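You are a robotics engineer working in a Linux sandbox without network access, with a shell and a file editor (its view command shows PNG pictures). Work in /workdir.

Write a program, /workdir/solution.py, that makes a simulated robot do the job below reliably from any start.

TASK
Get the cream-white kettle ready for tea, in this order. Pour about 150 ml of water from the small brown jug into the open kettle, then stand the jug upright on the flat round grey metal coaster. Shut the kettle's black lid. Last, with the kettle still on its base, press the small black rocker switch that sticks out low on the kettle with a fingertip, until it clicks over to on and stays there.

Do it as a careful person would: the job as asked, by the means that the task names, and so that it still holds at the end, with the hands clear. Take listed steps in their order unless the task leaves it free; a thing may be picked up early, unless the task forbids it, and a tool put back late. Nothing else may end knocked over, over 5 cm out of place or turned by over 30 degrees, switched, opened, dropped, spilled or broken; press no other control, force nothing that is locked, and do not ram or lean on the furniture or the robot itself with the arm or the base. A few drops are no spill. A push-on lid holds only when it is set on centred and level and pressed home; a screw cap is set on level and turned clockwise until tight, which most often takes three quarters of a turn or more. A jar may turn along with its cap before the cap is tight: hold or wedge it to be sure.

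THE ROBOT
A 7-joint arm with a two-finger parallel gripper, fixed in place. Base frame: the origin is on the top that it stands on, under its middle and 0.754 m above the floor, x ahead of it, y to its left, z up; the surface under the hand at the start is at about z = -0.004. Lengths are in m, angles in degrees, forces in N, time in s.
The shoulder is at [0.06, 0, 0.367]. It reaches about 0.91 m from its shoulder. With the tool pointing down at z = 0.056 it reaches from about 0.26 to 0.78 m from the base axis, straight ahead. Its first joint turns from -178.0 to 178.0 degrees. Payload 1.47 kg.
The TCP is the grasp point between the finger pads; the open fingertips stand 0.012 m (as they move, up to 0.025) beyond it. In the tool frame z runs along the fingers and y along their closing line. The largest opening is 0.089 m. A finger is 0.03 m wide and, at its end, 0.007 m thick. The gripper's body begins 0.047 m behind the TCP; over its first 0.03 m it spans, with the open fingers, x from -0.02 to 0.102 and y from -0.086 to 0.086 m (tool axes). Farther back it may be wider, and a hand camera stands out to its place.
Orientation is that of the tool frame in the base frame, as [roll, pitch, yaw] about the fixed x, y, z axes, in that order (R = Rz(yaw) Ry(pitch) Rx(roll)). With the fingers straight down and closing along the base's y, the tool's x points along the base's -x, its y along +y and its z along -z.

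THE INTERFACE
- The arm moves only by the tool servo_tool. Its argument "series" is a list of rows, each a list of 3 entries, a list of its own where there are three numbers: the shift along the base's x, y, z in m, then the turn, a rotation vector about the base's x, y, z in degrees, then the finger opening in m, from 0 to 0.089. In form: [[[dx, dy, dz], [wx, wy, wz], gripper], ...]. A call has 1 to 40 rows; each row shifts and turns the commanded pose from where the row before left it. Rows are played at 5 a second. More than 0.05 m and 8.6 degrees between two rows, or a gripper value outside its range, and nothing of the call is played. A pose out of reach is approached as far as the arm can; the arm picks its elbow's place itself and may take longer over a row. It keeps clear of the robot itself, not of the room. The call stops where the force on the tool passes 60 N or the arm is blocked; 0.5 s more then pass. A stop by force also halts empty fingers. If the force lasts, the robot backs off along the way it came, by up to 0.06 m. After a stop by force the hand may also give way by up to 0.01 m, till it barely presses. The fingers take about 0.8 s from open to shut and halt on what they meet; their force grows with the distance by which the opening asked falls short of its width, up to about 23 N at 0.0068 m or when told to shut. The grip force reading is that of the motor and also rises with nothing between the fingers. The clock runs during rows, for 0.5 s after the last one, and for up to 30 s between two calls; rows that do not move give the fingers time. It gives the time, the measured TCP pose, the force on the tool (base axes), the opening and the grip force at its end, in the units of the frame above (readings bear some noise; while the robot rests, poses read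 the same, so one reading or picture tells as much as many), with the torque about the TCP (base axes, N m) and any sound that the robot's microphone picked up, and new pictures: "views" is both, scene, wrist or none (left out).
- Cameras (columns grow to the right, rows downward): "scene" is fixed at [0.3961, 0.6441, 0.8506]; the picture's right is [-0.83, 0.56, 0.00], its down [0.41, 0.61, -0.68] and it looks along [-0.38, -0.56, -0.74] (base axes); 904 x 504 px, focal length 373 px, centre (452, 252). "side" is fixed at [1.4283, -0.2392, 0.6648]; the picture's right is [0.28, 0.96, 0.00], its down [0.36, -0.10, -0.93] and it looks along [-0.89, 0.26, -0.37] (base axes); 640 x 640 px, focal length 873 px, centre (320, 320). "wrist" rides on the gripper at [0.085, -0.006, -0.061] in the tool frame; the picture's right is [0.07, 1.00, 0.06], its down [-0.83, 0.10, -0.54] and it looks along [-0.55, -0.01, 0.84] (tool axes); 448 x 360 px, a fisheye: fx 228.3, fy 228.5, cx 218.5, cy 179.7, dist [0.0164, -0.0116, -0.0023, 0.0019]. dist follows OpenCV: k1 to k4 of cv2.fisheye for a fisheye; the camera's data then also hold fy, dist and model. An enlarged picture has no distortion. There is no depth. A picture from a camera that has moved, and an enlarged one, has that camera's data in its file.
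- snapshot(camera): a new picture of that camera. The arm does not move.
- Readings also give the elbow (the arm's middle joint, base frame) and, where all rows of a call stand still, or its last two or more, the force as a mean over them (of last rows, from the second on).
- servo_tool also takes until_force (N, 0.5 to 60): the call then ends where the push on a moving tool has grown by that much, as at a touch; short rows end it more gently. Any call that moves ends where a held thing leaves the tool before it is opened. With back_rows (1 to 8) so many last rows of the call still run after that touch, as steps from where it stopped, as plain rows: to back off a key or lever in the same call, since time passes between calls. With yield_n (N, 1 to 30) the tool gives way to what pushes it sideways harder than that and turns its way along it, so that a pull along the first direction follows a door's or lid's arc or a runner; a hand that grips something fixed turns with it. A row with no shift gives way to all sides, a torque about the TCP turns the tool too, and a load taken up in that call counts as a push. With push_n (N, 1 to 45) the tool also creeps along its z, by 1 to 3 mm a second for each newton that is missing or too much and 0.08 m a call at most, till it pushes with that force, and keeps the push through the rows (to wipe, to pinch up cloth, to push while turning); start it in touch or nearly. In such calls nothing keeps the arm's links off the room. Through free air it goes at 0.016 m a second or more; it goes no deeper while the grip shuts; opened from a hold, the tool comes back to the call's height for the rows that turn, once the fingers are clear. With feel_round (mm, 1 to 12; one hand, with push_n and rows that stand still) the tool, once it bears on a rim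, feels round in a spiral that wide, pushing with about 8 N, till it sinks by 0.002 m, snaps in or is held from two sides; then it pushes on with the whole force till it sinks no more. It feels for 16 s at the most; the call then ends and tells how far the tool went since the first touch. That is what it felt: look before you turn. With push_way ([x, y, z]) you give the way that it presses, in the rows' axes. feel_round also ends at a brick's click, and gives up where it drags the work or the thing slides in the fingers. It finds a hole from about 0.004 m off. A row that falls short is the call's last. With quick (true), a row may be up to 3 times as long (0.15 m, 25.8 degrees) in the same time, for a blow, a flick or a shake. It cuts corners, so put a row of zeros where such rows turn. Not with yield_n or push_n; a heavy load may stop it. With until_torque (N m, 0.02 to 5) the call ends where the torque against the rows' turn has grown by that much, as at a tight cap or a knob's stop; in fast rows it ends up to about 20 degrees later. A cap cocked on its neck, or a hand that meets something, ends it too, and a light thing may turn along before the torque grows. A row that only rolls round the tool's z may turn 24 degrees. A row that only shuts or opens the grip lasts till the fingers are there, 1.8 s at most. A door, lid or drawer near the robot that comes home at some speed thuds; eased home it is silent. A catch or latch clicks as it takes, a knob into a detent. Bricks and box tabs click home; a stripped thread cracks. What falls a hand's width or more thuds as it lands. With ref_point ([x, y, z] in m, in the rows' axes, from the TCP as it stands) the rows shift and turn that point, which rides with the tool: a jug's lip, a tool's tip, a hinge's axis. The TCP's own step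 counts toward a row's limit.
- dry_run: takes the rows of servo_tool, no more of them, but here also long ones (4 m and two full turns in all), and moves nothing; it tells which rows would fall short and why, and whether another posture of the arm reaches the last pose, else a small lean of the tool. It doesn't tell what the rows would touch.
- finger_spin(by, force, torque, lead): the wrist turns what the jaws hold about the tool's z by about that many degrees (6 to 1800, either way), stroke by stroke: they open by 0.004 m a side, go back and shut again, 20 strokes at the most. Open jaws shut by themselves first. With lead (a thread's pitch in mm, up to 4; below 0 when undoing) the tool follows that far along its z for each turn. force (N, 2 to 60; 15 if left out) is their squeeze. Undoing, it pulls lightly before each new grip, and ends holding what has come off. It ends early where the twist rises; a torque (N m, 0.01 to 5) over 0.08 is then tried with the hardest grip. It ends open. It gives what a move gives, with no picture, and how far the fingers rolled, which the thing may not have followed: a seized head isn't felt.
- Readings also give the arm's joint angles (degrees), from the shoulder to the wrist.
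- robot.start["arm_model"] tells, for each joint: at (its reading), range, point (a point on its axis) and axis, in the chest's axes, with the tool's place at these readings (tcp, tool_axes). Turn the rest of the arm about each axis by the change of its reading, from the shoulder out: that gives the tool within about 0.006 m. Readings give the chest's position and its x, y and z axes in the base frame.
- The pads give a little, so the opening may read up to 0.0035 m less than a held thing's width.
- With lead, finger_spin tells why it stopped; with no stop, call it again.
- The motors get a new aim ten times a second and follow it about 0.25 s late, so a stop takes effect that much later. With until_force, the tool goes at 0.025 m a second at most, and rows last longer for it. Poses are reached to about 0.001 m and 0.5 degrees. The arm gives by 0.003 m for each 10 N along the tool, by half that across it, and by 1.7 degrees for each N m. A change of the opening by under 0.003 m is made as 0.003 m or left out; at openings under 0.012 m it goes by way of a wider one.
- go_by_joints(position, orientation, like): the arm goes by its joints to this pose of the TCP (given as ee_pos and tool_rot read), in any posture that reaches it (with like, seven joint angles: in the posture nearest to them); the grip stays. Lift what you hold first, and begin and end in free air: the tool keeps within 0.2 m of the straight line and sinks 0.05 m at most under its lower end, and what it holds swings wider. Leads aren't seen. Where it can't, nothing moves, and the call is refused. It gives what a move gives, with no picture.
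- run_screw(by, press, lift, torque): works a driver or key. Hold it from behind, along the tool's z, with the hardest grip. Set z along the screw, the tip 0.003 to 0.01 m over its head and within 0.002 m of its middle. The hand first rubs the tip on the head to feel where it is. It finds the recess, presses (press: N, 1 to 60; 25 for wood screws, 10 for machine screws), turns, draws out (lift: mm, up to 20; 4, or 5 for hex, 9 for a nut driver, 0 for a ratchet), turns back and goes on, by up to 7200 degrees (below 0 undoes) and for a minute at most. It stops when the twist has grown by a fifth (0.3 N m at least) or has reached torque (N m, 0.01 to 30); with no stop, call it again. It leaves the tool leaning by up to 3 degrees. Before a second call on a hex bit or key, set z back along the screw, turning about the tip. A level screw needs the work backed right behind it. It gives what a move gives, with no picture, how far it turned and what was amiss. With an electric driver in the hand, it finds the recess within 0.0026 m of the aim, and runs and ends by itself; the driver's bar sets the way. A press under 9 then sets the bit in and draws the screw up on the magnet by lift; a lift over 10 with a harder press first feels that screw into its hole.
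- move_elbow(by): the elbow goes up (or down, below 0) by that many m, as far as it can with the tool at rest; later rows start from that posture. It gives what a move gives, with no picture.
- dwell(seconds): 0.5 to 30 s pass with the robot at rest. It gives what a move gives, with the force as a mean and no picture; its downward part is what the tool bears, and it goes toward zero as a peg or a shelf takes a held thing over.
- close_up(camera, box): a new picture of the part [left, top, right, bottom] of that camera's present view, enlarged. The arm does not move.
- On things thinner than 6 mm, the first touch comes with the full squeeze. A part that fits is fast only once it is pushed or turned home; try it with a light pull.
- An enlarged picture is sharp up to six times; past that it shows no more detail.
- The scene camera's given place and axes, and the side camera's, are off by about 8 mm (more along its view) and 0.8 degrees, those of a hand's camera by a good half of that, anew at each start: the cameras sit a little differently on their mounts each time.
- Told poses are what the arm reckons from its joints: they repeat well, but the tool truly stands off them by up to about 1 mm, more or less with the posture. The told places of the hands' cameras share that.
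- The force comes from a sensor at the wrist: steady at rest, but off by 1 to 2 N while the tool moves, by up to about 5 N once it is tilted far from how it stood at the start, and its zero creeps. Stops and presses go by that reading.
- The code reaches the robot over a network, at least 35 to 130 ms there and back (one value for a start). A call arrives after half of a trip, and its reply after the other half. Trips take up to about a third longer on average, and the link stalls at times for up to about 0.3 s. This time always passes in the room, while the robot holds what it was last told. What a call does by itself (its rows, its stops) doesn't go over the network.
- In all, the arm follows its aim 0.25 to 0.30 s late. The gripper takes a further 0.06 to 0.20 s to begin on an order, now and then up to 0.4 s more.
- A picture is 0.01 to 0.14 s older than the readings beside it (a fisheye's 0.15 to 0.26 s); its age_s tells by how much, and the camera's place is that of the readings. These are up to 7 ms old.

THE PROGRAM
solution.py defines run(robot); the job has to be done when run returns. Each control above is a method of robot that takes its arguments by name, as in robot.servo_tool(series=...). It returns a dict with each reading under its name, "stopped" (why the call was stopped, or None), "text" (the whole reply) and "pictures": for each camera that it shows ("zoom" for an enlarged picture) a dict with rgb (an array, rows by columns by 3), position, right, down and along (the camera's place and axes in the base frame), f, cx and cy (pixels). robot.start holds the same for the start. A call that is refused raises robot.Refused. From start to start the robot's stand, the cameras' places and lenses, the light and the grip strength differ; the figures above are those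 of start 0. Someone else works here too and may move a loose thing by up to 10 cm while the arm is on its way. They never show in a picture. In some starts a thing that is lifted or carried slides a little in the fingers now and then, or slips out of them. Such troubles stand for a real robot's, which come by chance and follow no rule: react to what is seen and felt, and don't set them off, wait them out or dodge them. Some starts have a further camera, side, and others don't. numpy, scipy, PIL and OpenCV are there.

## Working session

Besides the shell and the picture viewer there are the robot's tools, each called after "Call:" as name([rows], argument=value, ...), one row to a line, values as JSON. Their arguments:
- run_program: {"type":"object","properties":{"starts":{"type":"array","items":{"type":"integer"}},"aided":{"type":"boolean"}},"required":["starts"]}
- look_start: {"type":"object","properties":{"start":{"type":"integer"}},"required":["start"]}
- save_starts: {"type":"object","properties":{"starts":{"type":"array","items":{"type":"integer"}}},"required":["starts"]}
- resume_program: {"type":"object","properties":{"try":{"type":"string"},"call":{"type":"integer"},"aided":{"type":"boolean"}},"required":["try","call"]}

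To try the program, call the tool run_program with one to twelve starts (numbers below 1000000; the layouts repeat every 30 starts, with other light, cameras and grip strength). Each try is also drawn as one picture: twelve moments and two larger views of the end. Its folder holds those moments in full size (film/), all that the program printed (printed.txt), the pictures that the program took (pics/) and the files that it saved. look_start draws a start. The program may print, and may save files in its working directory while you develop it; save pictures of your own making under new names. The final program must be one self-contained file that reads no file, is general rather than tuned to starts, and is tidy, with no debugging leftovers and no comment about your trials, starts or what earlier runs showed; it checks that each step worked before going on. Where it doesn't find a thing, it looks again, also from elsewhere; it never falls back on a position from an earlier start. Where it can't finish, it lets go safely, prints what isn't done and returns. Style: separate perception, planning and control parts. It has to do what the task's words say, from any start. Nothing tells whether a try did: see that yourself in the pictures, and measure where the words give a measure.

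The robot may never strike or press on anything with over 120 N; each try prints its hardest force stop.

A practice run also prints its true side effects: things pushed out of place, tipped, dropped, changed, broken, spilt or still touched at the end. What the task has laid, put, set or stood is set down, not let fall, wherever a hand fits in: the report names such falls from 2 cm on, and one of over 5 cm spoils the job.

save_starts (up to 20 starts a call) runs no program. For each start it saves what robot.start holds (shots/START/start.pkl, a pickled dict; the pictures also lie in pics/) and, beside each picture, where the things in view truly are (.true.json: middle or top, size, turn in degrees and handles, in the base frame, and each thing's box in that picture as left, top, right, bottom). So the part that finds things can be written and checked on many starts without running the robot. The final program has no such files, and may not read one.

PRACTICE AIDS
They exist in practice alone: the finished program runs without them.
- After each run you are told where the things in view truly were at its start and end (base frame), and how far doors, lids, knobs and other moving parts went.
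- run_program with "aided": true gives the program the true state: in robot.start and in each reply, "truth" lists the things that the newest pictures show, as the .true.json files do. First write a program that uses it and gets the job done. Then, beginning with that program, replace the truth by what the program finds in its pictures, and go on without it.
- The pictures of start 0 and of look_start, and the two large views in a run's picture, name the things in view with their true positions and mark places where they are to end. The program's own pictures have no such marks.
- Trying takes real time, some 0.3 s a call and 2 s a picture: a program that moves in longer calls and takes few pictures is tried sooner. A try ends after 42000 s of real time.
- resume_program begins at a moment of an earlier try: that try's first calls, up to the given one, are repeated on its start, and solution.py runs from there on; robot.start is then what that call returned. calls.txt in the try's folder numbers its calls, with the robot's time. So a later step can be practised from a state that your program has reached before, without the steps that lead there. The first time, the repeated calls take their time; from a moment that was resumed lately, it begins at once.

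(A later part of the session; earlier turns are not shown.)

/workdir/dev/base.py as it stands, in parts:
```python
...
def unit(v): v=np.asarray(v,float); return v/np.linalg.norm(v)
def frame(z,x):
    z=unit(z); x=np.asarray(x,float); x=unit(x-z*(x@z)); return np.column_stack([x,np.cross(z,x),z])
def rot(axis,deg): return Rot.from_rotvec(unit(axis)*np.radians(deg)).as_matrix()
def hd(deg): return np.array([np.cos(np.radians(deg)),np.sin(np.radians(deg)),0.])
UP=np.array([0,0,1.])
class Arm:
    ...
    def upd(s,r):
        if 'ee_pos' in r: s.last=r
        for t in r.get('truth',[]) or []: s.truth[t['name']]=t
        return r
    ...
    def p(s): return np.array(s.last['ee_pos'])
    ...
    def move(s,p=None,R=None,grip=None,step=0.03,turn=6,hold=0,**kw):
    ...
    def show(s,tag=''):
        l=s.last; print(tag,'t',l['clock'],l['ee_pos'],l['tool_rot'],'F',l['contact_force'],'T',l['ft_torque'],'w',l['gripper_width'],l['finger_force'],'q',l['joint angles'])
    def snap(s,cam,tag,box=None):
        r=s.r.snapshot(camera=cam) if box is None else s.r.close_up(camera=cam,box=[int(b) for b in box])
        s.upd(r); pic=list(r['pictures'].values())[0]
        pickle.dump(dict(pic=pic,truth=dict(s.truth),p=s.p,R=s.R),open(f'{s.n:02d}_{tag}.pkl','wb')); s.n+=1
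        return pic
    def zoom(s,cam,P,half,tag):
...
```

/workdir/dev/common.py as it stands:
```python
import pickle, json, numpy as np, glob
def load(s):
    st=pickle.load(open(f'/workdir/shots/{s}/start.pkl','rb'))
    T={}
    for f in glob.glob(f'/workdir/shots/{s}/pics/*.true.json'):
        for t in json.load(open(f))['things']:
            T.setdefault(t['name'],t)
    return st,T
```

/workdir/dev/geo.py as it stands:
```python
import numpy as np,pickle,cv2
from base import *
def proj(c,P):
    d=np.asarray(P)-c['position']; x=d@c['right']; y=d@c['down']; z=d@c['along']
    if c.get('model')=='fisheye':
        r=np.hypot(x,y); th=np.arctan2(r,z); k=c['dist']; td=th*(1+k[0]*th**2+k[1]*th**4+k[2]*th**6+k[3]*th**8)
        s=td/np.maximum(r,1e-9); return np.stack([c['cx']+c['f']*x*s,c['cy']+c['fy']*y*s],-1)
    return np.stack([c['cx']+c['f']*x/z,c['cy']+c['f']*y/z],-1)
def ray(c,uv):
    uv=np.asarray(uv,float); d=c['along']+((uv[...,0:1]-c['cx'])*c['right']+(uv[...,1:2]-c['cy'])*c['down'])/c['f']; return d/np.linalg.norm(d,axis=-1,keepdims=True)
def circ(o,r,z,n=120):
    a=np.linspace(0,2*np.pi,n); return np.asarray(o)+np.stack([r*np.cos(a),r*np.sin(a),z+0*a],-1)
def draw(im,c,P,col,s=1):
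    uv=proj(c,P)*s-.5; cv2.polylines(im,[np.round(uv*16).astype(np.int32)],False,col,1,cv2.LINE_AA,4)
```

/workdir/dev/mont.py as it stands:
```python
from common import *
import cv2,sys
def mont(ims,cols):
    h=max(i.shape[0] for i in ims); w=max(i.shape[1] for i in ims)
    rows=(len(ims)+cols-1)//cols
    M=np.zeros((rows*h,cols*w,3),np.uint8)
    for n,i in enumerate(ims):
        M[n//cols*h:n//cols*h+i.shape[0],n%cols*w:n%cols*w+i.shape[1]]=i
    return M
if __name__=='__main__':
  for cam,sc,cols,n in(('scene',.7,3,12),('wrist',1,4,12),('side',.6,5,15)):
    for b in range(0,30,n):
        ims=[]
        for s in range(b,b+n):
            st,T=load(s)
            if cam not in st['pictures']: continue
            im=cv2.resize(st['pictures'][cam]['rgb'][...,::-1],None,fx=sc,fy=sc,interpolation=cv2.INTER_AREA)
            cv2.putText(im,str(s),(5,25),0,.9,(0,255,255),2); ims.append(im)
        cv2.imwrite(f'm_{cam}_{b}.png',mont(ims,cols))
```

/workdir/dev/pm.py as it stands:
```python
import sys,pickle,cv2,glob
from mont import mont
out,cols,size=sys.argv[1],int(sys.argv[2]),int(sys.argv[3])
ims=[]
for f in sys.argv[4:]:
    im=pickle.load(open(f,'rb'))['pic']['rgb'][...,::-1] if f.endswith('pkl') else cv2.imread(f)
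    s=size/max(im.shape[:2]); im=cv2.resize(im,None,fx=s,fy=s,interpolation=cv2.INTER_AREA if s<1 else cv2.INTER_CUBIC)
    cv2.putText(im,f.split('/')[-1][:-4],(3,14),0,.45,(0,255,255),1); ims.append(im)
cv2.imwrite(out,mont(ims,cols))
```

View /workdir/dev/v.png

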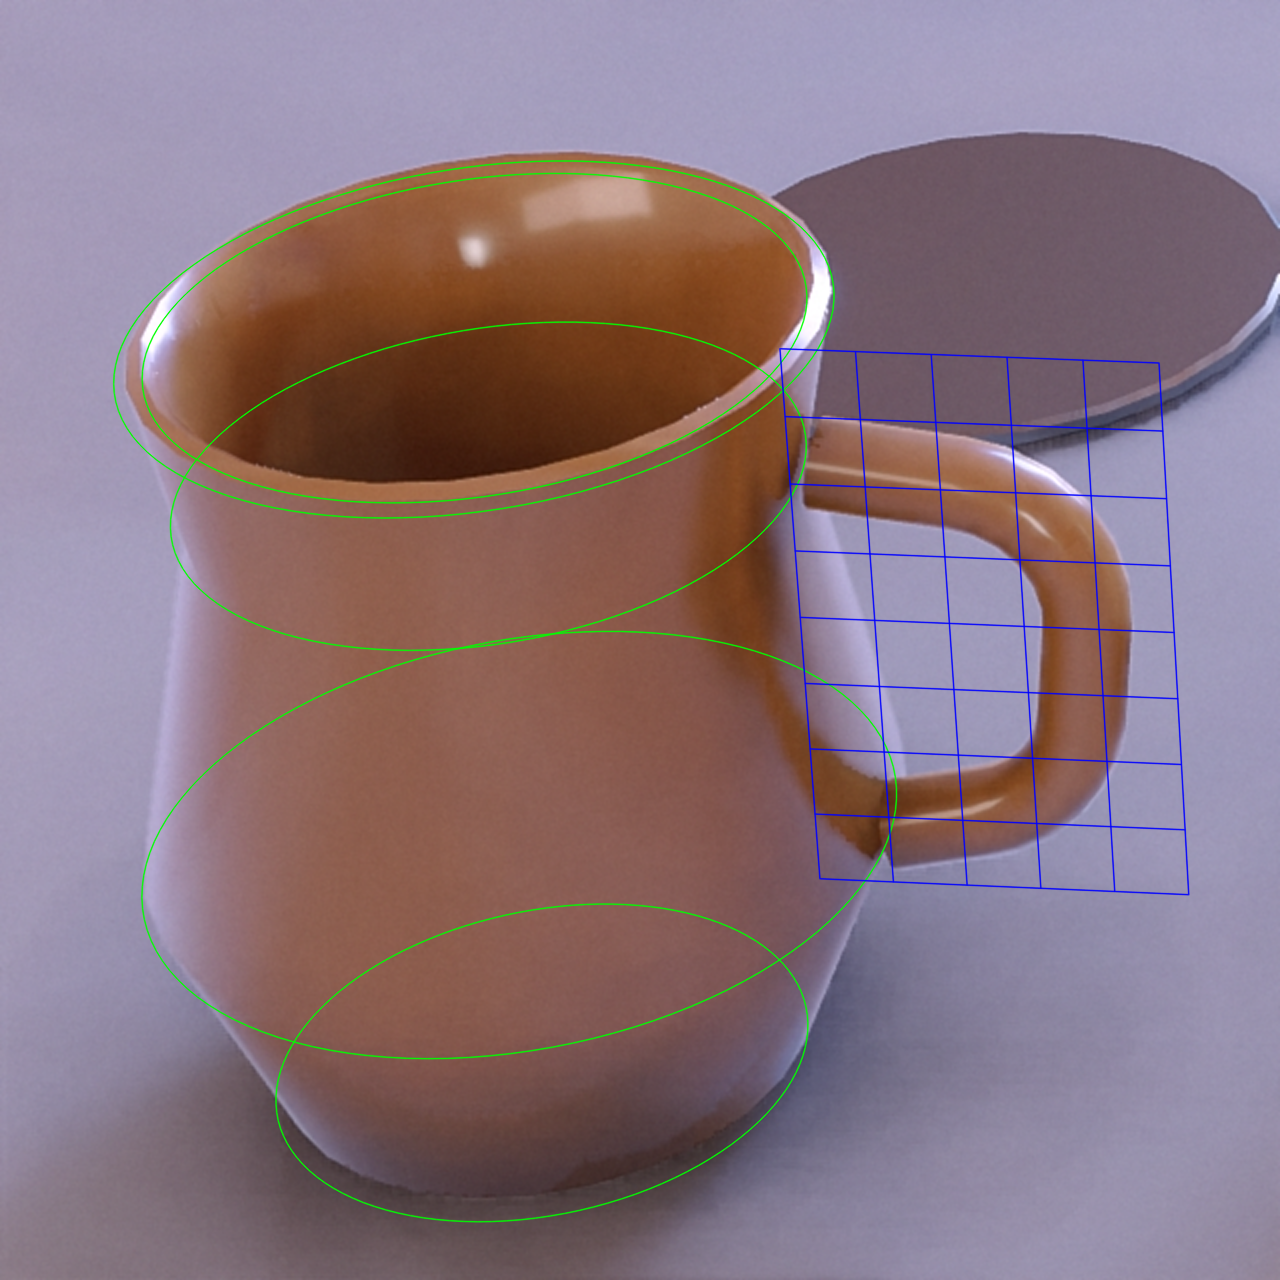

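```bash
cd /workdir/dev; cat >> base.py <<'E'
class Kin:
    def __init__(s,start):
        m=start['arm_model']; o=np.array(start['chest position'])
        s.q0=np.array(m['at']); s.pt=np.array(m['point'])+o; s.ax=np.array([unit(a) for a in m['axis']])
        s.tcp=np.array(m['tcp'])+o; s.R0=np.array(m['tool_axes']).T; s.lim=np.array(m['range'])
    def fk(s,q):
        R=np.eye(3); t=np.zeros(3); P=[]; A=[]
        Rs=Rot.from_rotvec(s.ax*np.radians(np.asarray(q)-s.q0)[:,None]).as_matrix()
        for i in range(7):
            P.append(R@s.pt[i]+t); A.append(R@s.ax[i])
            t=t+R@(s.pt[i]-Rs[i]@s.pt[i]); R=R@Rs[i]
        return R@s.tcp+t,R@s.R0,np.array(P),np.array(A)
    def ik(s,p,R,seed,pull=0.2):
        q=np.array(seed,float)
        for it in range(60):
            p1,R1,P,A=s.fk(q)
            e=np.r_[p-p1,0.3*Rot.from_matrix(R@R1.T).as_rotvec()]
            J=np.vstack([np.cross(A,p1-P).T,0.3*A.T])
            Ji=J.T@np.linalg.inv(J@J.T+1e-4*np.eye(6))
            dq=np.degrees(Ji@e)
            if it<30: dq+=pull*(np.eye(7)-Ji@J)@(np.array([0,0,1,0,0,0,0])*(seed-q))
            elif np.linalg.norm(e)<1e-4: break
            q=np.clip(q+dq*min(1,20/max(abs(dq).max(),1e-9)),s.lim[:,0]+3,s.lim[:,1]-3)
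        return q if np.linalg.norm(e)<1e-3 else None
    def natural(s,p,R):
        return s.ik(p,R,np.array([np.degrees(np.arctan2(p[1],p[0]-.06)),0,0,80,0,80,0.]))
def things(T):
    j=T['stoneware jug']; k=T['kettle']; z=j['foot_top_z'][0]
    jo=np.array(j['centre'])-.0185*hd(j['yaw']); jo[2]=z
    ko=np.array(k['centre'])-.0315*hd(k['yaw']); ko[2]=T['coaster']['foot_top_z'][0]
    return jo,j['yaw'],ko,k['yaw'],np.array(T['coaster']['centre'])
E
cat > t2.py <<'E'
from geo import *
from common import *
from mont import mont
ims=[]
for s,cam,box in((4,'scene',(400,0,820,420)),(2,'scene',(350,20,620,290)),(3,'side',(150,0,450,300)),(5,'side',(230,0,530,300))):
    st,T=load(s); K=Kin(st); c=st['pictures'][cam]; p,R,P,A=K.fk(K.q0)
    S=800/(box[2]-box[0]); im=cv2.resize(c['rgb'][...,::-1],None,fx=S,fy=S,interpolation=cv2.INTER_CUBIC)
    def sph(o,r):
        uv=proj(c,o)*S; cv2.circle(im,tuple(int(v) for v in uv),int(S*c['f']*r/((o-c['position'])@c['along'])),(0,0,255),1)
    for i in(1,3,4,6): sph(P[i],.05)
    for d in(.1,.2,.34): sph(P[4]-A[4]*d,.05)
    sph(P[6]-A[6]*.097,.05)
    for z in(0,-.047,-.1,-.15): draw(im,c,p+np.array([[-.04,-.05,z],[.04,-.05,z],[.04,.05,z],[-.04,.05,z],[-.04,-.05,z]])@R.T,(0,255,0),S)
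    sph(st['pictures']['wrist']['position'],.02)
    ims.append(im[int(box[1]*S):int(box[3]*S),int(box[0]*S):int(box[2]*S)])
cv2.imwrite('v.png',mont(ims,2))
for s in range(40):
    st,T=load(s); w=st['pictures']['wrist']; R=Rot.from_euler('xyz',st['tool_rot'],degrees=True).as_matrix()
    jo,jy,ko,ky,co=things(T); Rk=rot(UP,ky+180)
    print(s,((w['position']-st['ee_pos'])@R).round(3),(w['along']@R).round(2),w['f'],w['cx'],w['cy'],'jug',((jo-ko)@Rk)[:2].round(3),(jy-ky+180)%360-180,'co',((co-ko)@Rk)[:2].round(3),'sh',(([.06,0,0]-ko)@Rk)[:2].round(3))
E
python3 t2.py
```

```text
0 [ 0.086 -0.007 -0.061] [-0.55 -0.01  0.84] 228.3 218.5 179.7 jug [0.195 0.081] 0.0 co [ 0.223 -0.139] sh [-0.281 -0.154]
1 [ 0.096 -0.008 -0.065] [-0.55 -0.06  0.83] 229.2 223.2 176.6 jug [0.214 0.062] -17.0 co [ 0.203 -0.147] sh [-0.244  0.236]
2 [ 0.093 -0.002 -0.066] [-0.57  0.06  0.82] 230.9 218.0 182.7 jug [0.235 0.109] 18.0 co [ 0.217 -0.11 ] sh [-0.258  0.122]
3 [ 0.084 -0.003 -0.061] [-0.53  0.07  0.85] 223.9 227.1 183.3 jug [0.192 0.101] 20.0 co [ 0.238 -0.092] sh [-0.292  0.216]
4 [ 0.084  0.004 -0.06 ] [-0.5   0.05  0.86] 225.9 236.8 181.6 jug [0.2   0.071] -2.0 co [ 0.203 -0.124] sh [-0.257  0.199]
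5 [ 0.095  0.    -0.065] [-0.53 -0.    0.85] 226.3 217.6 175.1 jug [0.211 0.081] -12.0 co [ 0.198 -0.139] sh [-0.318 -0.137]
6 [ 0.088  0.005 -0.062] [-0.58 -0.07  0.81] 226.6 226.8 182.9 jug [0.196 0.055] -6.0 co [ 0.194 -0.109] sh [-0.305 -0.072]
7 [ 0.085 -0.002 -0.06 ] [-0.58 -0.    0.82] 230.9 210.6 181.5 jug [0.201 0.101] 4.0 co [ 0.206 -0.108] sh [-0.31  -0.084]
8 [ 0.095 -0.007 -0.063] [-0.53 -0.02  0.85] 212.4 228.8 169.2 jug [0.225 0.041] -15.0 co [ 0.212 -0.099] sh [-0.324 -0.112]
9 [ 0.087 -0.007 -0.063] [-0.56 -0.03  0.83] 221.1 225.8 182.3 jug [0.224 0.094] -13.0 co [ 0.217 -0.104] sh [-0.343 -0.093]
10 [ 0.088 -0.003 -0.06 ] [-0.48  0.05  0.87] 228.9 229.5 186.4 jug [0.241 0.069] 3.0 co [ 0.209 -0.124] sh [-0.328 -0.107]
11 [ 0.089  0.003 -0.061] [-0.49 -0.07  0.87] 223.3 236.0 179.1 jug [0.198 0.107] -5.0 co [ 0.22  -0.078] sh [-0.02   0.287]
12 [ 0.088 -0.004 -0.065] [-0.46  0.04  0.89] 212.0 223.6 190.8 jug [0.2   0.084] 12.0 co [ 0.23  -0.115] sh [-0.302 -0.094]
13 [ 0.092 -0.006 -0.064] [-0.57 -0.06  0.82] 223.4 214.9 178.7 jug [0.203 0.091] -4.0 co [ 0.244 -0.096] sh [-0.275  0.09 ]
14 [ 0.097  0.002 -0.066] [-0.49 -0.02  0.87] 215.4 230.8 182.5 jug [0.206 0.092] 13.0 co [ 0.21  -0.142] sh [-0.326 -0.124]
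15 [ 0.094 -0.002 -0.065] [-0.59  0.06  0.81] 217.5 217.9 185.5 jug [0.209 0.119] -4.0 co [ 0.248 -0.086] sh [-0.277 -0.169]
16 [ 0.089  0.002 -0.066] [-0.55  0.03  0.84] 223.0 233.2 172.2 jug [0.194 0.09 ] 9.0 co [ 0.244 -0.108] sh [-0.31  -0.146]
17 [ 0.089 -0.001 -0.059] [-0.52 -0.04  0.85] 213.7 225.9 179.0 jug [0.218 0.068] 6.0 co [ 0.213 -0.081] sh [-0.327 -0.07 ]
18 [ 0.085  0.001 -0.061] [-0.57  0.06  0.82] 228.0 234.2 184.2 jug [0.236 0.056] -12.0 co [ 0.239 -0.12 ] sh [-0.325 -0.121]
19 [ 0.091  0.002 -0.065] [-0.58 -0.05  0.81] 222.2 212.6 185.7 jug [0.224 0.091] -9.0 co [ 0.197 -0.127] sh [-0.004  0.286]
20 [ 0.093  0.002 -0.061] [-0.49 -0.06  0.87] 236.4 221.5 175.5 jug [0.201 0.068] 4.0 co [ 0.237 -0.109] sh [-0.351 -0.058]
21 [ 0.09   0.003 -0.062] [-0.52  0.01  0.85] 208.7 222.4 182.8 jug [0.205 0.111] -11.0 co [ 0.246 -0.106] sh [-0.245  0.17 ]
22 [ 0.09  -0.001 -0.065] [-0.54 -0.02  0.84] 208.7 222.1 186.1 jug [0.223 0.064] 6.0 co [ 0.222 -0.1  ] sh [-0.306 -0.076]
23 [ 0.086 -0.003 -0.064] [-0.52  0.05  0.86] 231.5 216.2 183.2 jug [0.225 0.09 ] -15.0 co [ 0.191 -0.12 ] sh [-0.33  -0.136]
24 [ 0.089  0.    -0.061] [-0.52  0.04  0.86] 228.8 225.6 182.1 jug [0.233 0.111] 9.0 co [ 0.215 -0.1  ] sh [-0.327 -0.057]
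25 [ 0.089  0.001 -0.066] [-0.53 -0.05  0.85] 213.7 225.7 169.2 jug [0.22  0.088] 6.0 co [ 0.193 -0.111] sh [-0.327 -0.099]
26 [ 0.096 -0.006 -0.066] [-0.47 -0.03  0.88] 203.7 222.3 171.1 jug [0.214 0.096] -14.0 co [ 0.215 -0.103] sh [-0.024  0.268]
27 [ 0.091 -0.001 -0.065] [-0.45 -0.    0.89] 223.0 224.0 190.2 jug [0.209 0.102] 0.0 co [ 0.206 -0.139] sh [-0.336 -0.084]
28 [ 0.091 -0.002 -0.064] [-0.55 -0.04  0.83] 206.1 224.0 177.9 jug [0.205 0.05 ] -14.0 co [ 0.218 -0.12 ] sh [-0.21   0.214]
29 [ 0.087 -0.001 -0.06 ] [-0.5   0.06  0.86] 213.9 221.8 180.2 jug [0.198 0.074] -19.0 co [ 0.216 -0.149] sh [-0.306 -0.094]
30 [ 0.093 -0.006 -0.065] [-0.53  0.    0.85] 206.2 228.6 178.8 jug [0.195 0.082] 0.0 co [ 0.223 -0.139] sh [-0.281 -0.154]
31 [ 0.087 -0.002 -0.061] [-0.53  0.04  0.85] 224.4 237.4 176.1 jug [0.214 0.062] -17.0 co [ 0.203 -0.147] sh [-0.244  0.236]
32 [ 0.094 -0.001 -0.066] [-0.47  0.04  0.88] 218.3 229.8 185.3 jug [0.234 0.109] 18.0 co [ 0.216 -0.109] sh [-0.259  0.122]
33 [ 0.089 -0.007 -0.06 ] [-0.44 -0.04  0.9 ] 233.4 237.1 177.5 jug [0.192 0.101] 20.0 co [ 0.238 -0.092] sh [-0.292  0.216]
34 [ 0.093 -0.007 -0.061] [-0.51  0.02  0.86] 210.8 217.0 178.7 jug [0.2   0.071] -2.0 co [ 0.203 -0.124] sh [-0.257  0.199]
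35 [ 0.087  0.001 -0.061] [-0.55 -0.02  0.84] 214.7 222.6 178.4 jug [0.211 0.081] -12.0 co [ 0.198 -0.139] sh [-0.318 -0.137]
36 [ 0.093 -0.006 -0.062] [-0.55 -0.03  0.84] 220.5 220.4 178.8 jug [0.196 0.055] -6.0 co [ 0.193 -0.108] sh [-0.305 -0.072]
37 [ 0.089 -0.003 -0.065] [-0.46 -0.06  0.88] 224.1 229.6 187.4 jug [0.201 0.101] 4.0 co [ 0.206 -0.108] sh [-0.31  -0.084]
38 [ 0.091 -0.002 -0.066] [-0.58 -0.02  0.82] 223.2 221.6 177.4 jug [0.225 0.041] -15.0 co [ 0.212 -0.099] sh [-0.324 -0.112]
39 [ 0.086 -0.004 -0.061] [-0.52  0.02  0.85] 212.6 232.7 182.1 jug [0.224 0.094] -13.0 co [ 0.217 -0.104] sh [-0.343 -0.093]
```

View /workdir/dev/v.png

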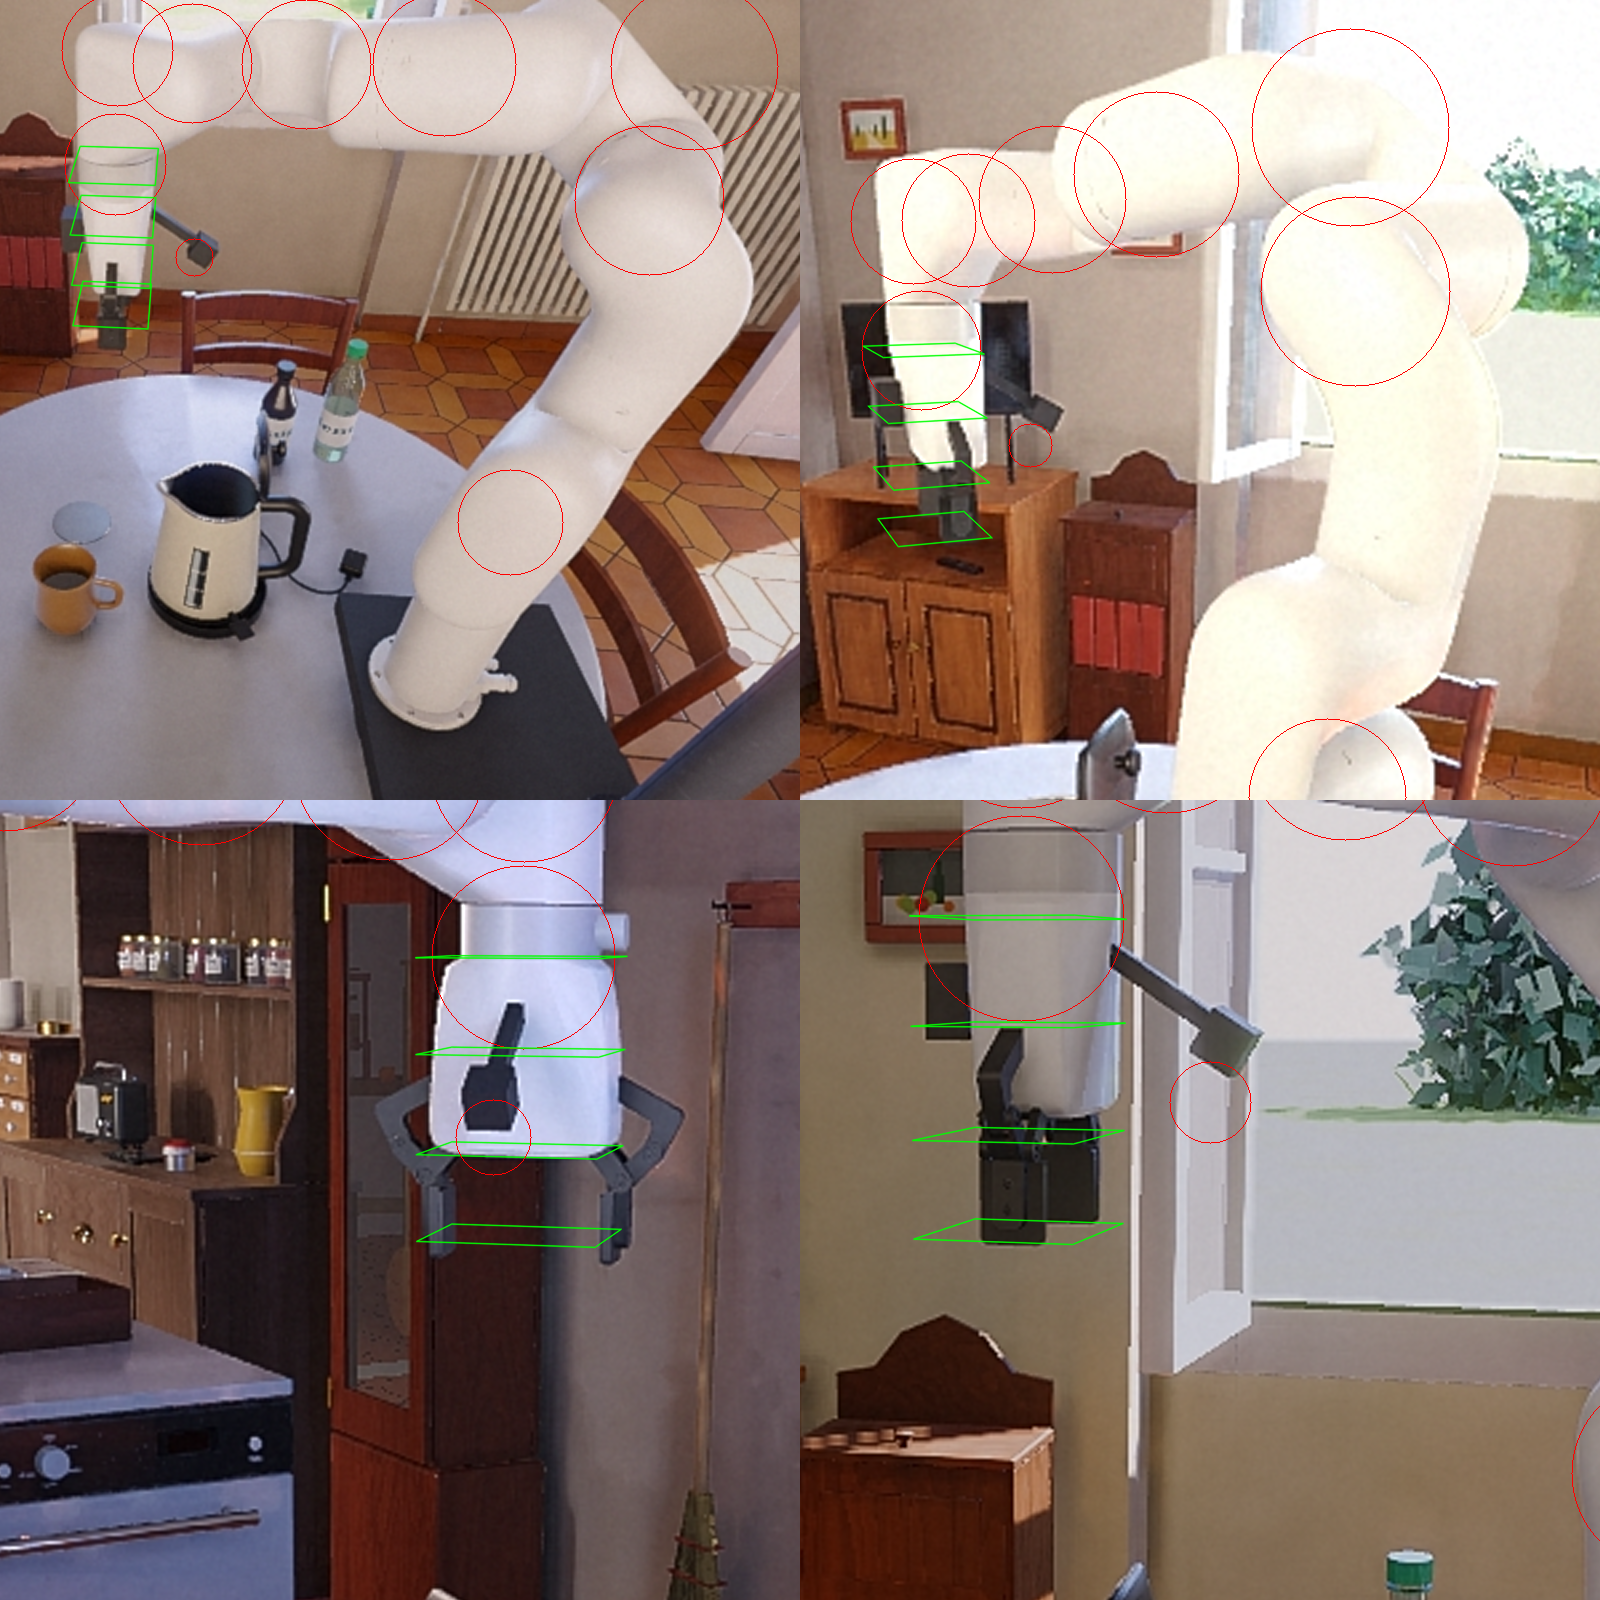

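```bash
cd /workdir; cat >> dev/base.py <<'E'
def goj(a,K,p,R,like=None):
    q=K.natural(np.asarray(p),R) if like is None else like
    kw={} if q is None else dict(like=[float(v) for v in q])
    return a.upd(a.r.go_by_joints(position=[float(v) for v in p],orientation=[float(v) for v in Rot.from_matrix(R).as_euler('xyz',degrees=True)],**kw))
def pitched(head,pitch):
    f=hd(head); c,s=np.cos(np.radians(pitch)),np.sin(np.radians(pitch))
    return frame(f*c-UP*s,f*s+UP*c)
def jt(a):
    j=a.truth['stoneware jug']; return {k:v for k,v in j.items() if k not in('name','box')}
E
cat dev/base.py > solution.py; cat >> solution.py <<'E'
def run(robot):
    a=Arm(robot); K=Kin(robot.start); jo,jy,ko,ky,co=things(a.truth)
    R=pitched(jy+180,74); g=jo+hd(jy)*.07+UP*.083
    goj(a,K,g+UP*.3,R); a.show('above'); a.snap('wrist','above')
    a.move(g+UP*.2); a.snap('wrist','above2')
    a.move(g+UP*.1); a.snap('wrist','above3')
    a.move(g+UP*.05,grip=.04); 
    a.move(g,step=.01,until_force=8); a.show('at'); a.snap('wrist','at')
    r=a.upd(robot.dwell(seconds=2)); print(r['mean force'])
    a.upd(robot.servo_tool(series=[[[0,0,0],[0,0,0],0.]]*3)); a.grip=0; a.show('shut'); a.snap('wrist','shut'); print(jt(a))
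    a.move(g+UP*.02,step=.004); a.show('lift'); a.snap('wrist','lift'); print(jt(a))
    a.zoom('side',jo+UP*.1,.11,'side')
    for i in range(3):
        r=a.upd(robot.dwell(seconds=3)); print(r['mean force'],r['ft_torque'])
    r=a.upd(robot.dwell(seconds=10)); print(r['mean force'],r['ft_torque'])
    a.snap('wrist','lift2'); print(jt(a))
    a.move(g,step=.004); a.show('down')
    a.move(grip=.04,hold=3); a.move(g+UP*.2)
E
```

```text
(no output)
```

Call:
run_program(starts=[12,5,2], aided=true)

```text
start 12: the program ran to its end; ended at 45 s after 23 calls; force stops 0; side effects: none; picture: runs/004_start12/film.png
truly, at the start (base frame, m): stoneware jug middle [0.543, 0.174, 0.049], turned -168.0 degrees; kettle middle [0.33, 0.094, 0.107], turned 180.0 degrees; coaster middle [0.592, -0.021, -0.005], turned -177.0 degrees; kettle lid middle [0.308, 0.094, 0.266], turned to 82.0 degrees (shut 0.0, open 82.0); kettle switch middle [0.306, 0.191, 0.032], turned to 0.0 degrees (shut 0.0, open 14.0); vinegar bottle cap middle [0.274, -0.249, 0.187], turned 139.0 degrees
truly, at the end (base frame, m): stoneware jug middle [0.544, 0.174, 0.049], turned -168.0 degrees; kettle middle [0.326, 0.094, 0.107], turned -177.0 degrees; coaster middle [0.592, -0.021, -0.005], turned -177.0 degrees; kettle lid middle [0.304, 0.092, 0.266], turned to 81.8 degrees (shut 0.0, open 82.0); kettle switch middle [0.296, 0.189, 0.031], turned to 0.0 degrees (shut 0.0, open 14.0); kettle base middle [0.358, 0.09, 0.005], turned 180.0 degrees; kettle base cord middle [0.272, 0.021, 0.004]; kettle base plug middle [0.181, 0.043, 0.015], turned 174.0 degrees
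truly, parts that move: kettle lid turns from 0 (shut) to 82 (open) degrees: 82 at the start, 81.8 to 82 on the way, 81.8 at the end; kettle switch turns from 0 (shut) to 14 (open) degrees: 0 at the start, 0 to 0 on the way, 0 at the end
above t 3.4 [0.4928, 0.1639, 0.3759] [179.9, -15.7, 12.2] F [-0.3, 0.7, 0.3] T [-0.1, -0.03, -0.03] w 0.0888 0.1 q [20.1, -14.0, 1.6, 128.4, -3.0, 50.3, 11.2]
at t 11.1 [0.4919, 0.1629, 0.0762] [180.0, -16.0, 11.9] F [-0.3, 0.8, 0.4] T [-0.11, -0.02, -0.03] w 0.0396 0.1 q [25.7, 25.1, -7.1, 141.9, -17.3, -2.9, 25.2]
[-0.29, 0.7, 0.36]
shut t 15.7 [0.492, 0.163, 0.0766] [-180.0, -16.1, 11.9] F [-0.1, 0.8, 0.4] T [0.12, 0.01, 0.0] w 0.0119 24.6 q [25.8, 25.1, -7.2, 142.0, -17.3, -2.9, 25.2]
{'centre': [0.543, 0.174, 0.049], 'size': [0.135, 0.098, 0.111], 'yaw': -168.0, 'tilt': 0, 'foot_top_z': [-0.007, 0.104]}
lift t 17.6 [0.4928, 0.1632, 0.0958] [180.0, -15.9, 11.9] F [-0.2, 1.0, -3.2] T [-0.13, 0.01, -0.03] w 0.0119 25.2 q [23.9, 21.3, -5.2, 142.5, -16.9, 0.5, 24.3]
{'centre': [0.543, 0.174, 0.058], 'size': [0.135, 0.098, 0.111], 'yaw': -168.0, 'tilt': 11, 'foot_top_z': [-0.009, 0.125]}
[-0.48, 0.8, -2.4] [-0.12, -0.03, -0.04]
[-0.49, 0.8, -2.43] [-0.12, -0.02, -0.04]
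[-0.47, 0.82, -2.47] [-0.12, -0.02, -0.03]
[-0.4, 0.85, -2.42] [-0.11, -0.04, -0.03]
{'centre': [0.543, 0.174, 0.058], 'size': [0.135, 0.098, 0.111], 'yaw': -168.0, 'tilt': 11, 'foot_top_z': [-0.009, 0.125]}
down t 41.3 [0.4926, 0.1632, 0.0768] [180.0, -16.1, 11.9] F [-0.9, 1.3, 0.1] T [-0.02, 0.05, 0.04] w 0.0119 24.5 q [25.6, 25.1, -7.0, 141.9, -17.1, -2.9, 25.0]

start 5: the program ran to its end; ended at 44 s after 23 calls; force stops 0; side effects: none; picture: runs/004_start5/film.png
truly, at the start (base frame, m): stoneware jug middle [0.554, 0.257, 0.055], turned 172.0 degrees; kettle middle [0.336, 0.157, 0.113], turned -176.0 degrees; coaster middle [0.575, 0.034, 0.001], turned -160.0 degrees; kettle lid middle [0.314, 0.155, 0.272], turned to 81.8 degrees (shut 0.0, open 82.0); kettle switch middle [0.305, 0.252, 0.037], turned to 0.0 degrees (shut 0.0, open 14.0); vinegar bottle cap middle [0.269, -0.163, 0.193], turned 129.0 degrees
truly, at the end (base frame, m): stoneware jug middle [0.554, 0.255, 0.055], turned 172.0 degrees; kettle middle [0.336, 0.157, 0.113], turned -176.0 degrees; coaster middle [0.575, 0.034, 0.001], turned -160.0 degrees; kettle lid middle [0.314, 0.155, 0.272], turned to 81.8 degrees (shut 0.0, open 82.0); kettle switch middle [0.305, 0.252, 0.037], turned to 0.0 degrees (shut 0.0, open 14.0); kettle base middle [0.37, 0.16, 0.011], turned -177.0 degrees; kettle base cord middle [0.29, 0.085, 0.009]; kettle base plug middle [0.189, 0.11, 0.021], turned 166.0 degrees
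truly, parts that move: kettle lid turns from 0 (shut) to 82 (open) degrees: 81.8 at the start, 81.8 to 81.8 on the way, 81.8 at the end; kettle switch turns from 0 (shut) to 14 (open) degrees: 0 at the start, 0 to 0 on the way, 0 at the end
above t 4.5 [0.5036, 0.2642, 0.3822] [180.0, -15.8, -8.0] F [0.4, -0.1, -0.1] T [0.03, 0.07, 0.0] w 0.0888 0.0 q [43.6, -1.5, -8.6, 113.3, -13.1, 57.2, 49.0]
at t 11.5 [0.5033, 0.2645, 0.0814] [179.9, -15.8, -8.0] F [0.3, 0.1, 0.1] T [-0.01, 0.07, -0.01] w 0.0396 0.0 q [43.7, 30.5, -12.1, 127.3, -22.3, 11.9, 63.3]
[0.36, -0.08, 0.01]
shut t 16.0 [0.5031, 0.2645, 0.0816] [179.8, -15.8, -8.0] F [-0.2, -0.2, 0.2] T [-0.14, 0.0, -0.03] w 0.012 28.1 q [43.7, 30.4, -12.1, 127.3, -22.3, 11.9, 63.3]
{'centre': [0.554, 0.255, 0.055], 'size': [0.135, 0.098, 0.111], 'yaw': 172.0, 'tilt': 0, 'foot_top_z': [-0.001, 0.11]}
lift t 17.8 [0.5031, 0.2639, 0.101] [179.9, -15.7, -8.0] F [0.5, -0.1, -2.6] T [0.04, 0.11, 0.01] w 0.012 27.6 q [43.0, 27.1, -11.2, 128.0, -21.7, 14.6, 61.9]
{'centre': [0.553, 0.255, 0.064], 'size': [0.135, 0.098, 0.111], 'yaw': 172.0, 'tilt': 11, 'foot_top_z': [-0.004, 0.131]}
[0.34, -0.07, -2.47] [0.04, 0.12, 0.0]
[0.62, -0.09, -2.61] [0.04, 0.11, 0.01]
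[0.65, -0.09, -2.47] [0.05, 0.07, 0.01]
[0.63, -0.09, -2.47] [0.03, 0.08, 0.01]
{'centre': [0.553, 0.255, 0.064], 'size': [0.135, 0.098, 0.111], 'yaw': 172.0, 'tilt': 11, 'foot_top_z': [-0.004, 0.131]}
down t 40.7 [0.5029, 0.2636, 0.0824] [179.9, -16.0, -8.0] F [0.2, 0.2, -1.5] T [0.03, 0.08, 0.03] w 0.012 27.8 q [43.9, 30.2, -12.4, 127.6, -22.4, 11.7, 63.3]

start 2: the program ran to its end; ended at 43 s after 23 calls; force stops 0; side effects: none; picture: runs/004_start2/film.png
truly, at the start (base frame, m): stoneware jug middle [0.401, -0.332, 0.047], turned 156.0 degrees; kettle middle [0.147, -0.242, 0.105], turned 138.0 degrees; coaster middle [0.258, -0.49, -0.007], turned 129.0 degrees; kettle lid middle [0.13, -0.228, 0.263], turned to 81.8 degrees (shut 0.0, open 82.0); kettle switch middle [0.193, -0.154, 0.029], turned to 0.0 degrees (shut 0.0, open 14.0)
truly, at the end (base frame, m): stoneware jug middle [0.401, -0.332, 0.047], turned 156.0 degrees; kettle middle [0.147, -0.242, 0.105], turned 138.0 degrees; coaster middle [0.258, -0.49, -0.007], turned 129.0 degrees; kettle lid middle [0.13, -0.228, 0.263], turned to 81.8 degrees (shut 0.0, open 82.0); kettle switch middle [0.193, -0.154, 0.029], turned to 0.0 degrees (shut 0.0, open 14.0); kettle base middle [0.171, -0.268, 0.003], turned 138.0 degrees; kettle base cord middle [0.04, -0.261, 0.001]
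truly, parts that move: kettle lid turns from 0 (shut) to 82 (open) degrees: 81.8 at the start, 81.8 to 81.8 on the way, 81.8 at the end; kettle switch turns from 0 (shut) to 14 (open) degrees: 0 at the start, 0 to 0 on the way, 0 at the end
above t 3.5 [0.3537, -0.3112, 0.3739] [179.8, -15.9, -24.1] F [0.2, 0.0, 0.0] T [-0.01, 0.02, 0.0] w 0.0888 0.1 q [-49.1, -20.3, -0.4, 134.1, 8.2, 52.0, -29.6]
at t 10.1 [0.3542, -0.3113, 0.0745] [-179.9, -16.0, -24.1] F [-0.1, 0.2, 0.0] T [-0.04, -0.02, 0.0] w 0.04 0.1 q [-58.2, 23.2, 17.3, 143.6, 52.3, -1.8, -71.6]
[-0.1, 0.18, -0.03]
shut t 14.6 [0.354, -0.3113, 0.0747] [-179.9, -16.1, -24.1] F [-0.5, 0.4, 0.6] T [-0.29, 0.04, 0.0] w 0.012 27.3 q [-58.3, 23.2, 17.3, 143.7, 52.4, -1.9, -71.6]
{'centre': [0.401, -0.332, 0.047], 'size': [0.135, 0.098, 0.111], 'yaw': 156.0, 'tilt': 0, 'foot_top_z': [-0.009, 0.102]}
lift t 16.2 [0.3541, -0.3113, 0.0938] [-179.9, -15.9, -24.1] F [-0.3, -0.3, -3.2] T [0.0, 0.04, -0.02] w 0.012 28.3 q [-52.4, 18.5, 10.7, 145.2, 48.2, 2.3, -66.5]
{'centre': [0.399, -0.331, 0.055], 'size': [0.135, 0.098, 0.111], 'yaw': 156.0, 'tilt': 10, 'foot_top_z': [-0.011, 0.122]}
[-0.66, 0.11, -2.57] [0.04, 0.04, 0.0]
[-0.68, 0.11, -2.54] [0.04, 0.04, 0.01]
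[-0.67, 0.07, -2.51] [0.03, 0.04, 0.0]
[-0.71, -0.01, -2.53] [0.01, 0.03, -0.01]
{'centre': [0.399, -0.331, 0.055], 'size': [0.135, 0.098, 0.111], 'yaw': 156.0, 'tilt': 10, 'foot_top_z': [-0.011, 0.122]}
down t 39.1 [0.3543, -0.3111, 0.0749] [-179.9, -16.1, -24.1] F [0.2, -0.1, 0.8] T [0.07, 0.02, 0.0] w 0.012 27.9 q [-58.3, 23.2, 17.4, 143.7, 52.3, -1.9, -71.6]
```

```bash
cd /workdir; python3 dev/pm.py dev/v.png 4 448 runs/004_start12/0[0-6]*.pkl runs/004_start12/film/05*; 
```

```text
(no output)
```

View /workdir/dev/v.png

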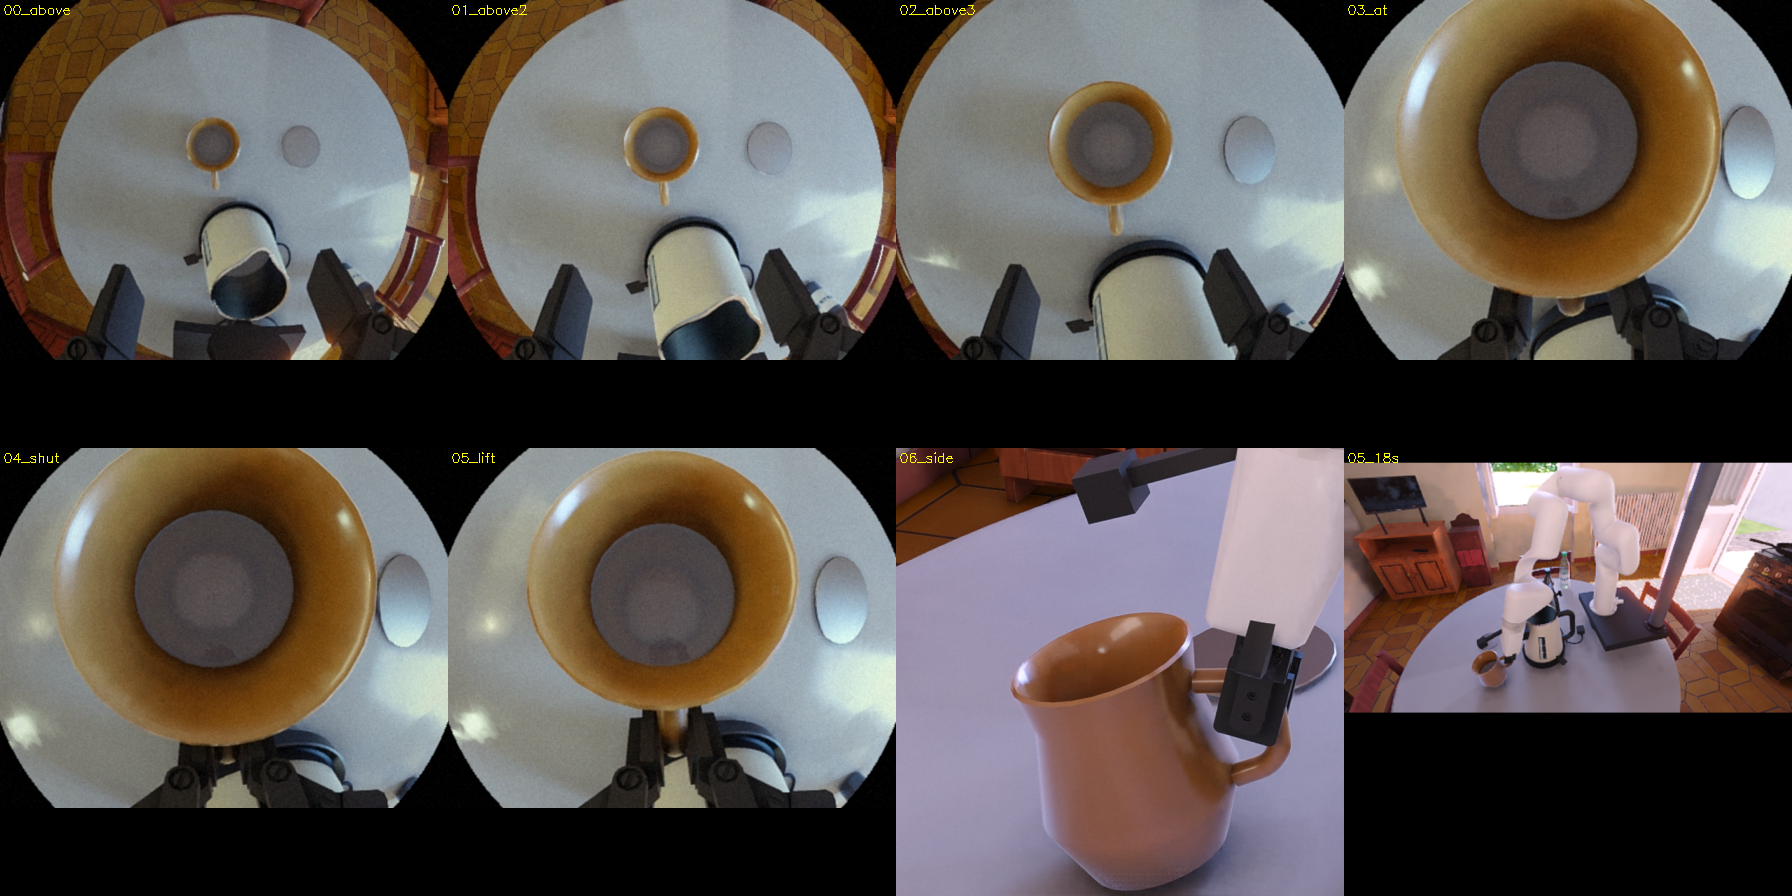

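```bash
cd /workdir; cat dev/base.py > solution.py; cat >> solution.py <<'E'
def run(robot):
    a=Arm(robot); K=Kin(robot.start)
    def jj():
        j=a.truth['stoneware jug']; return j['centre'],j['yaw'],j['tilt']
    for az,r,z,op in((-55,.039,.098,.04),(-55,.039,.088,.04),(-55,.039,.108,.04),(0,.059,.086,.074)):
        jo,jy,ko,ky,co=things(a.truth)
        R=frame(-UP,hd(jy+az-90)); g=jo+hd(jy+az)*r+UP*z
        if a.n==0: goj(a,K,g+UP*.3,R)
        a.move(g+UP*.07,R,grip=op); 
        a.move(g,step=.01,until_force=8)
        r0=a.upd(robot.dwell(seconds=1.5))
        a.upd(robot.servo_tool(series=[[[0,0,0],[0,0,0],0.]]*3)); a.grip=0; a.snap('wrist','shut'); print('GRASP',az,z,a.last['gripper_width'],a.last['finger_force'],jj())
        a.move(g+UP*.03,step=.004)
        r1=a.upd(robot.dwell(seconds=1.5)); a.snap('wrist','lift')
        print(' lift',np.round(np.subtract(r1['mean force'],r0['mean force']),2),np.round(np.subtract(r1['ft_torque'],r0['ft_torque']),2),a.last['gripper_width'],jj())
        a.zoom('side',jo+UP*.1,.11,'side')
        r=a.upd(robot.dwell(seconds=10))
        a.snap('wrist','lift2'); print(' later',jj())
        a.move(g,step=.004)
        a.move(grip=op,hold=3); a.move(g+UP*.07); a.snap('wrist','after'); print(' after',jj())
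E
```

```text
(no output)
```

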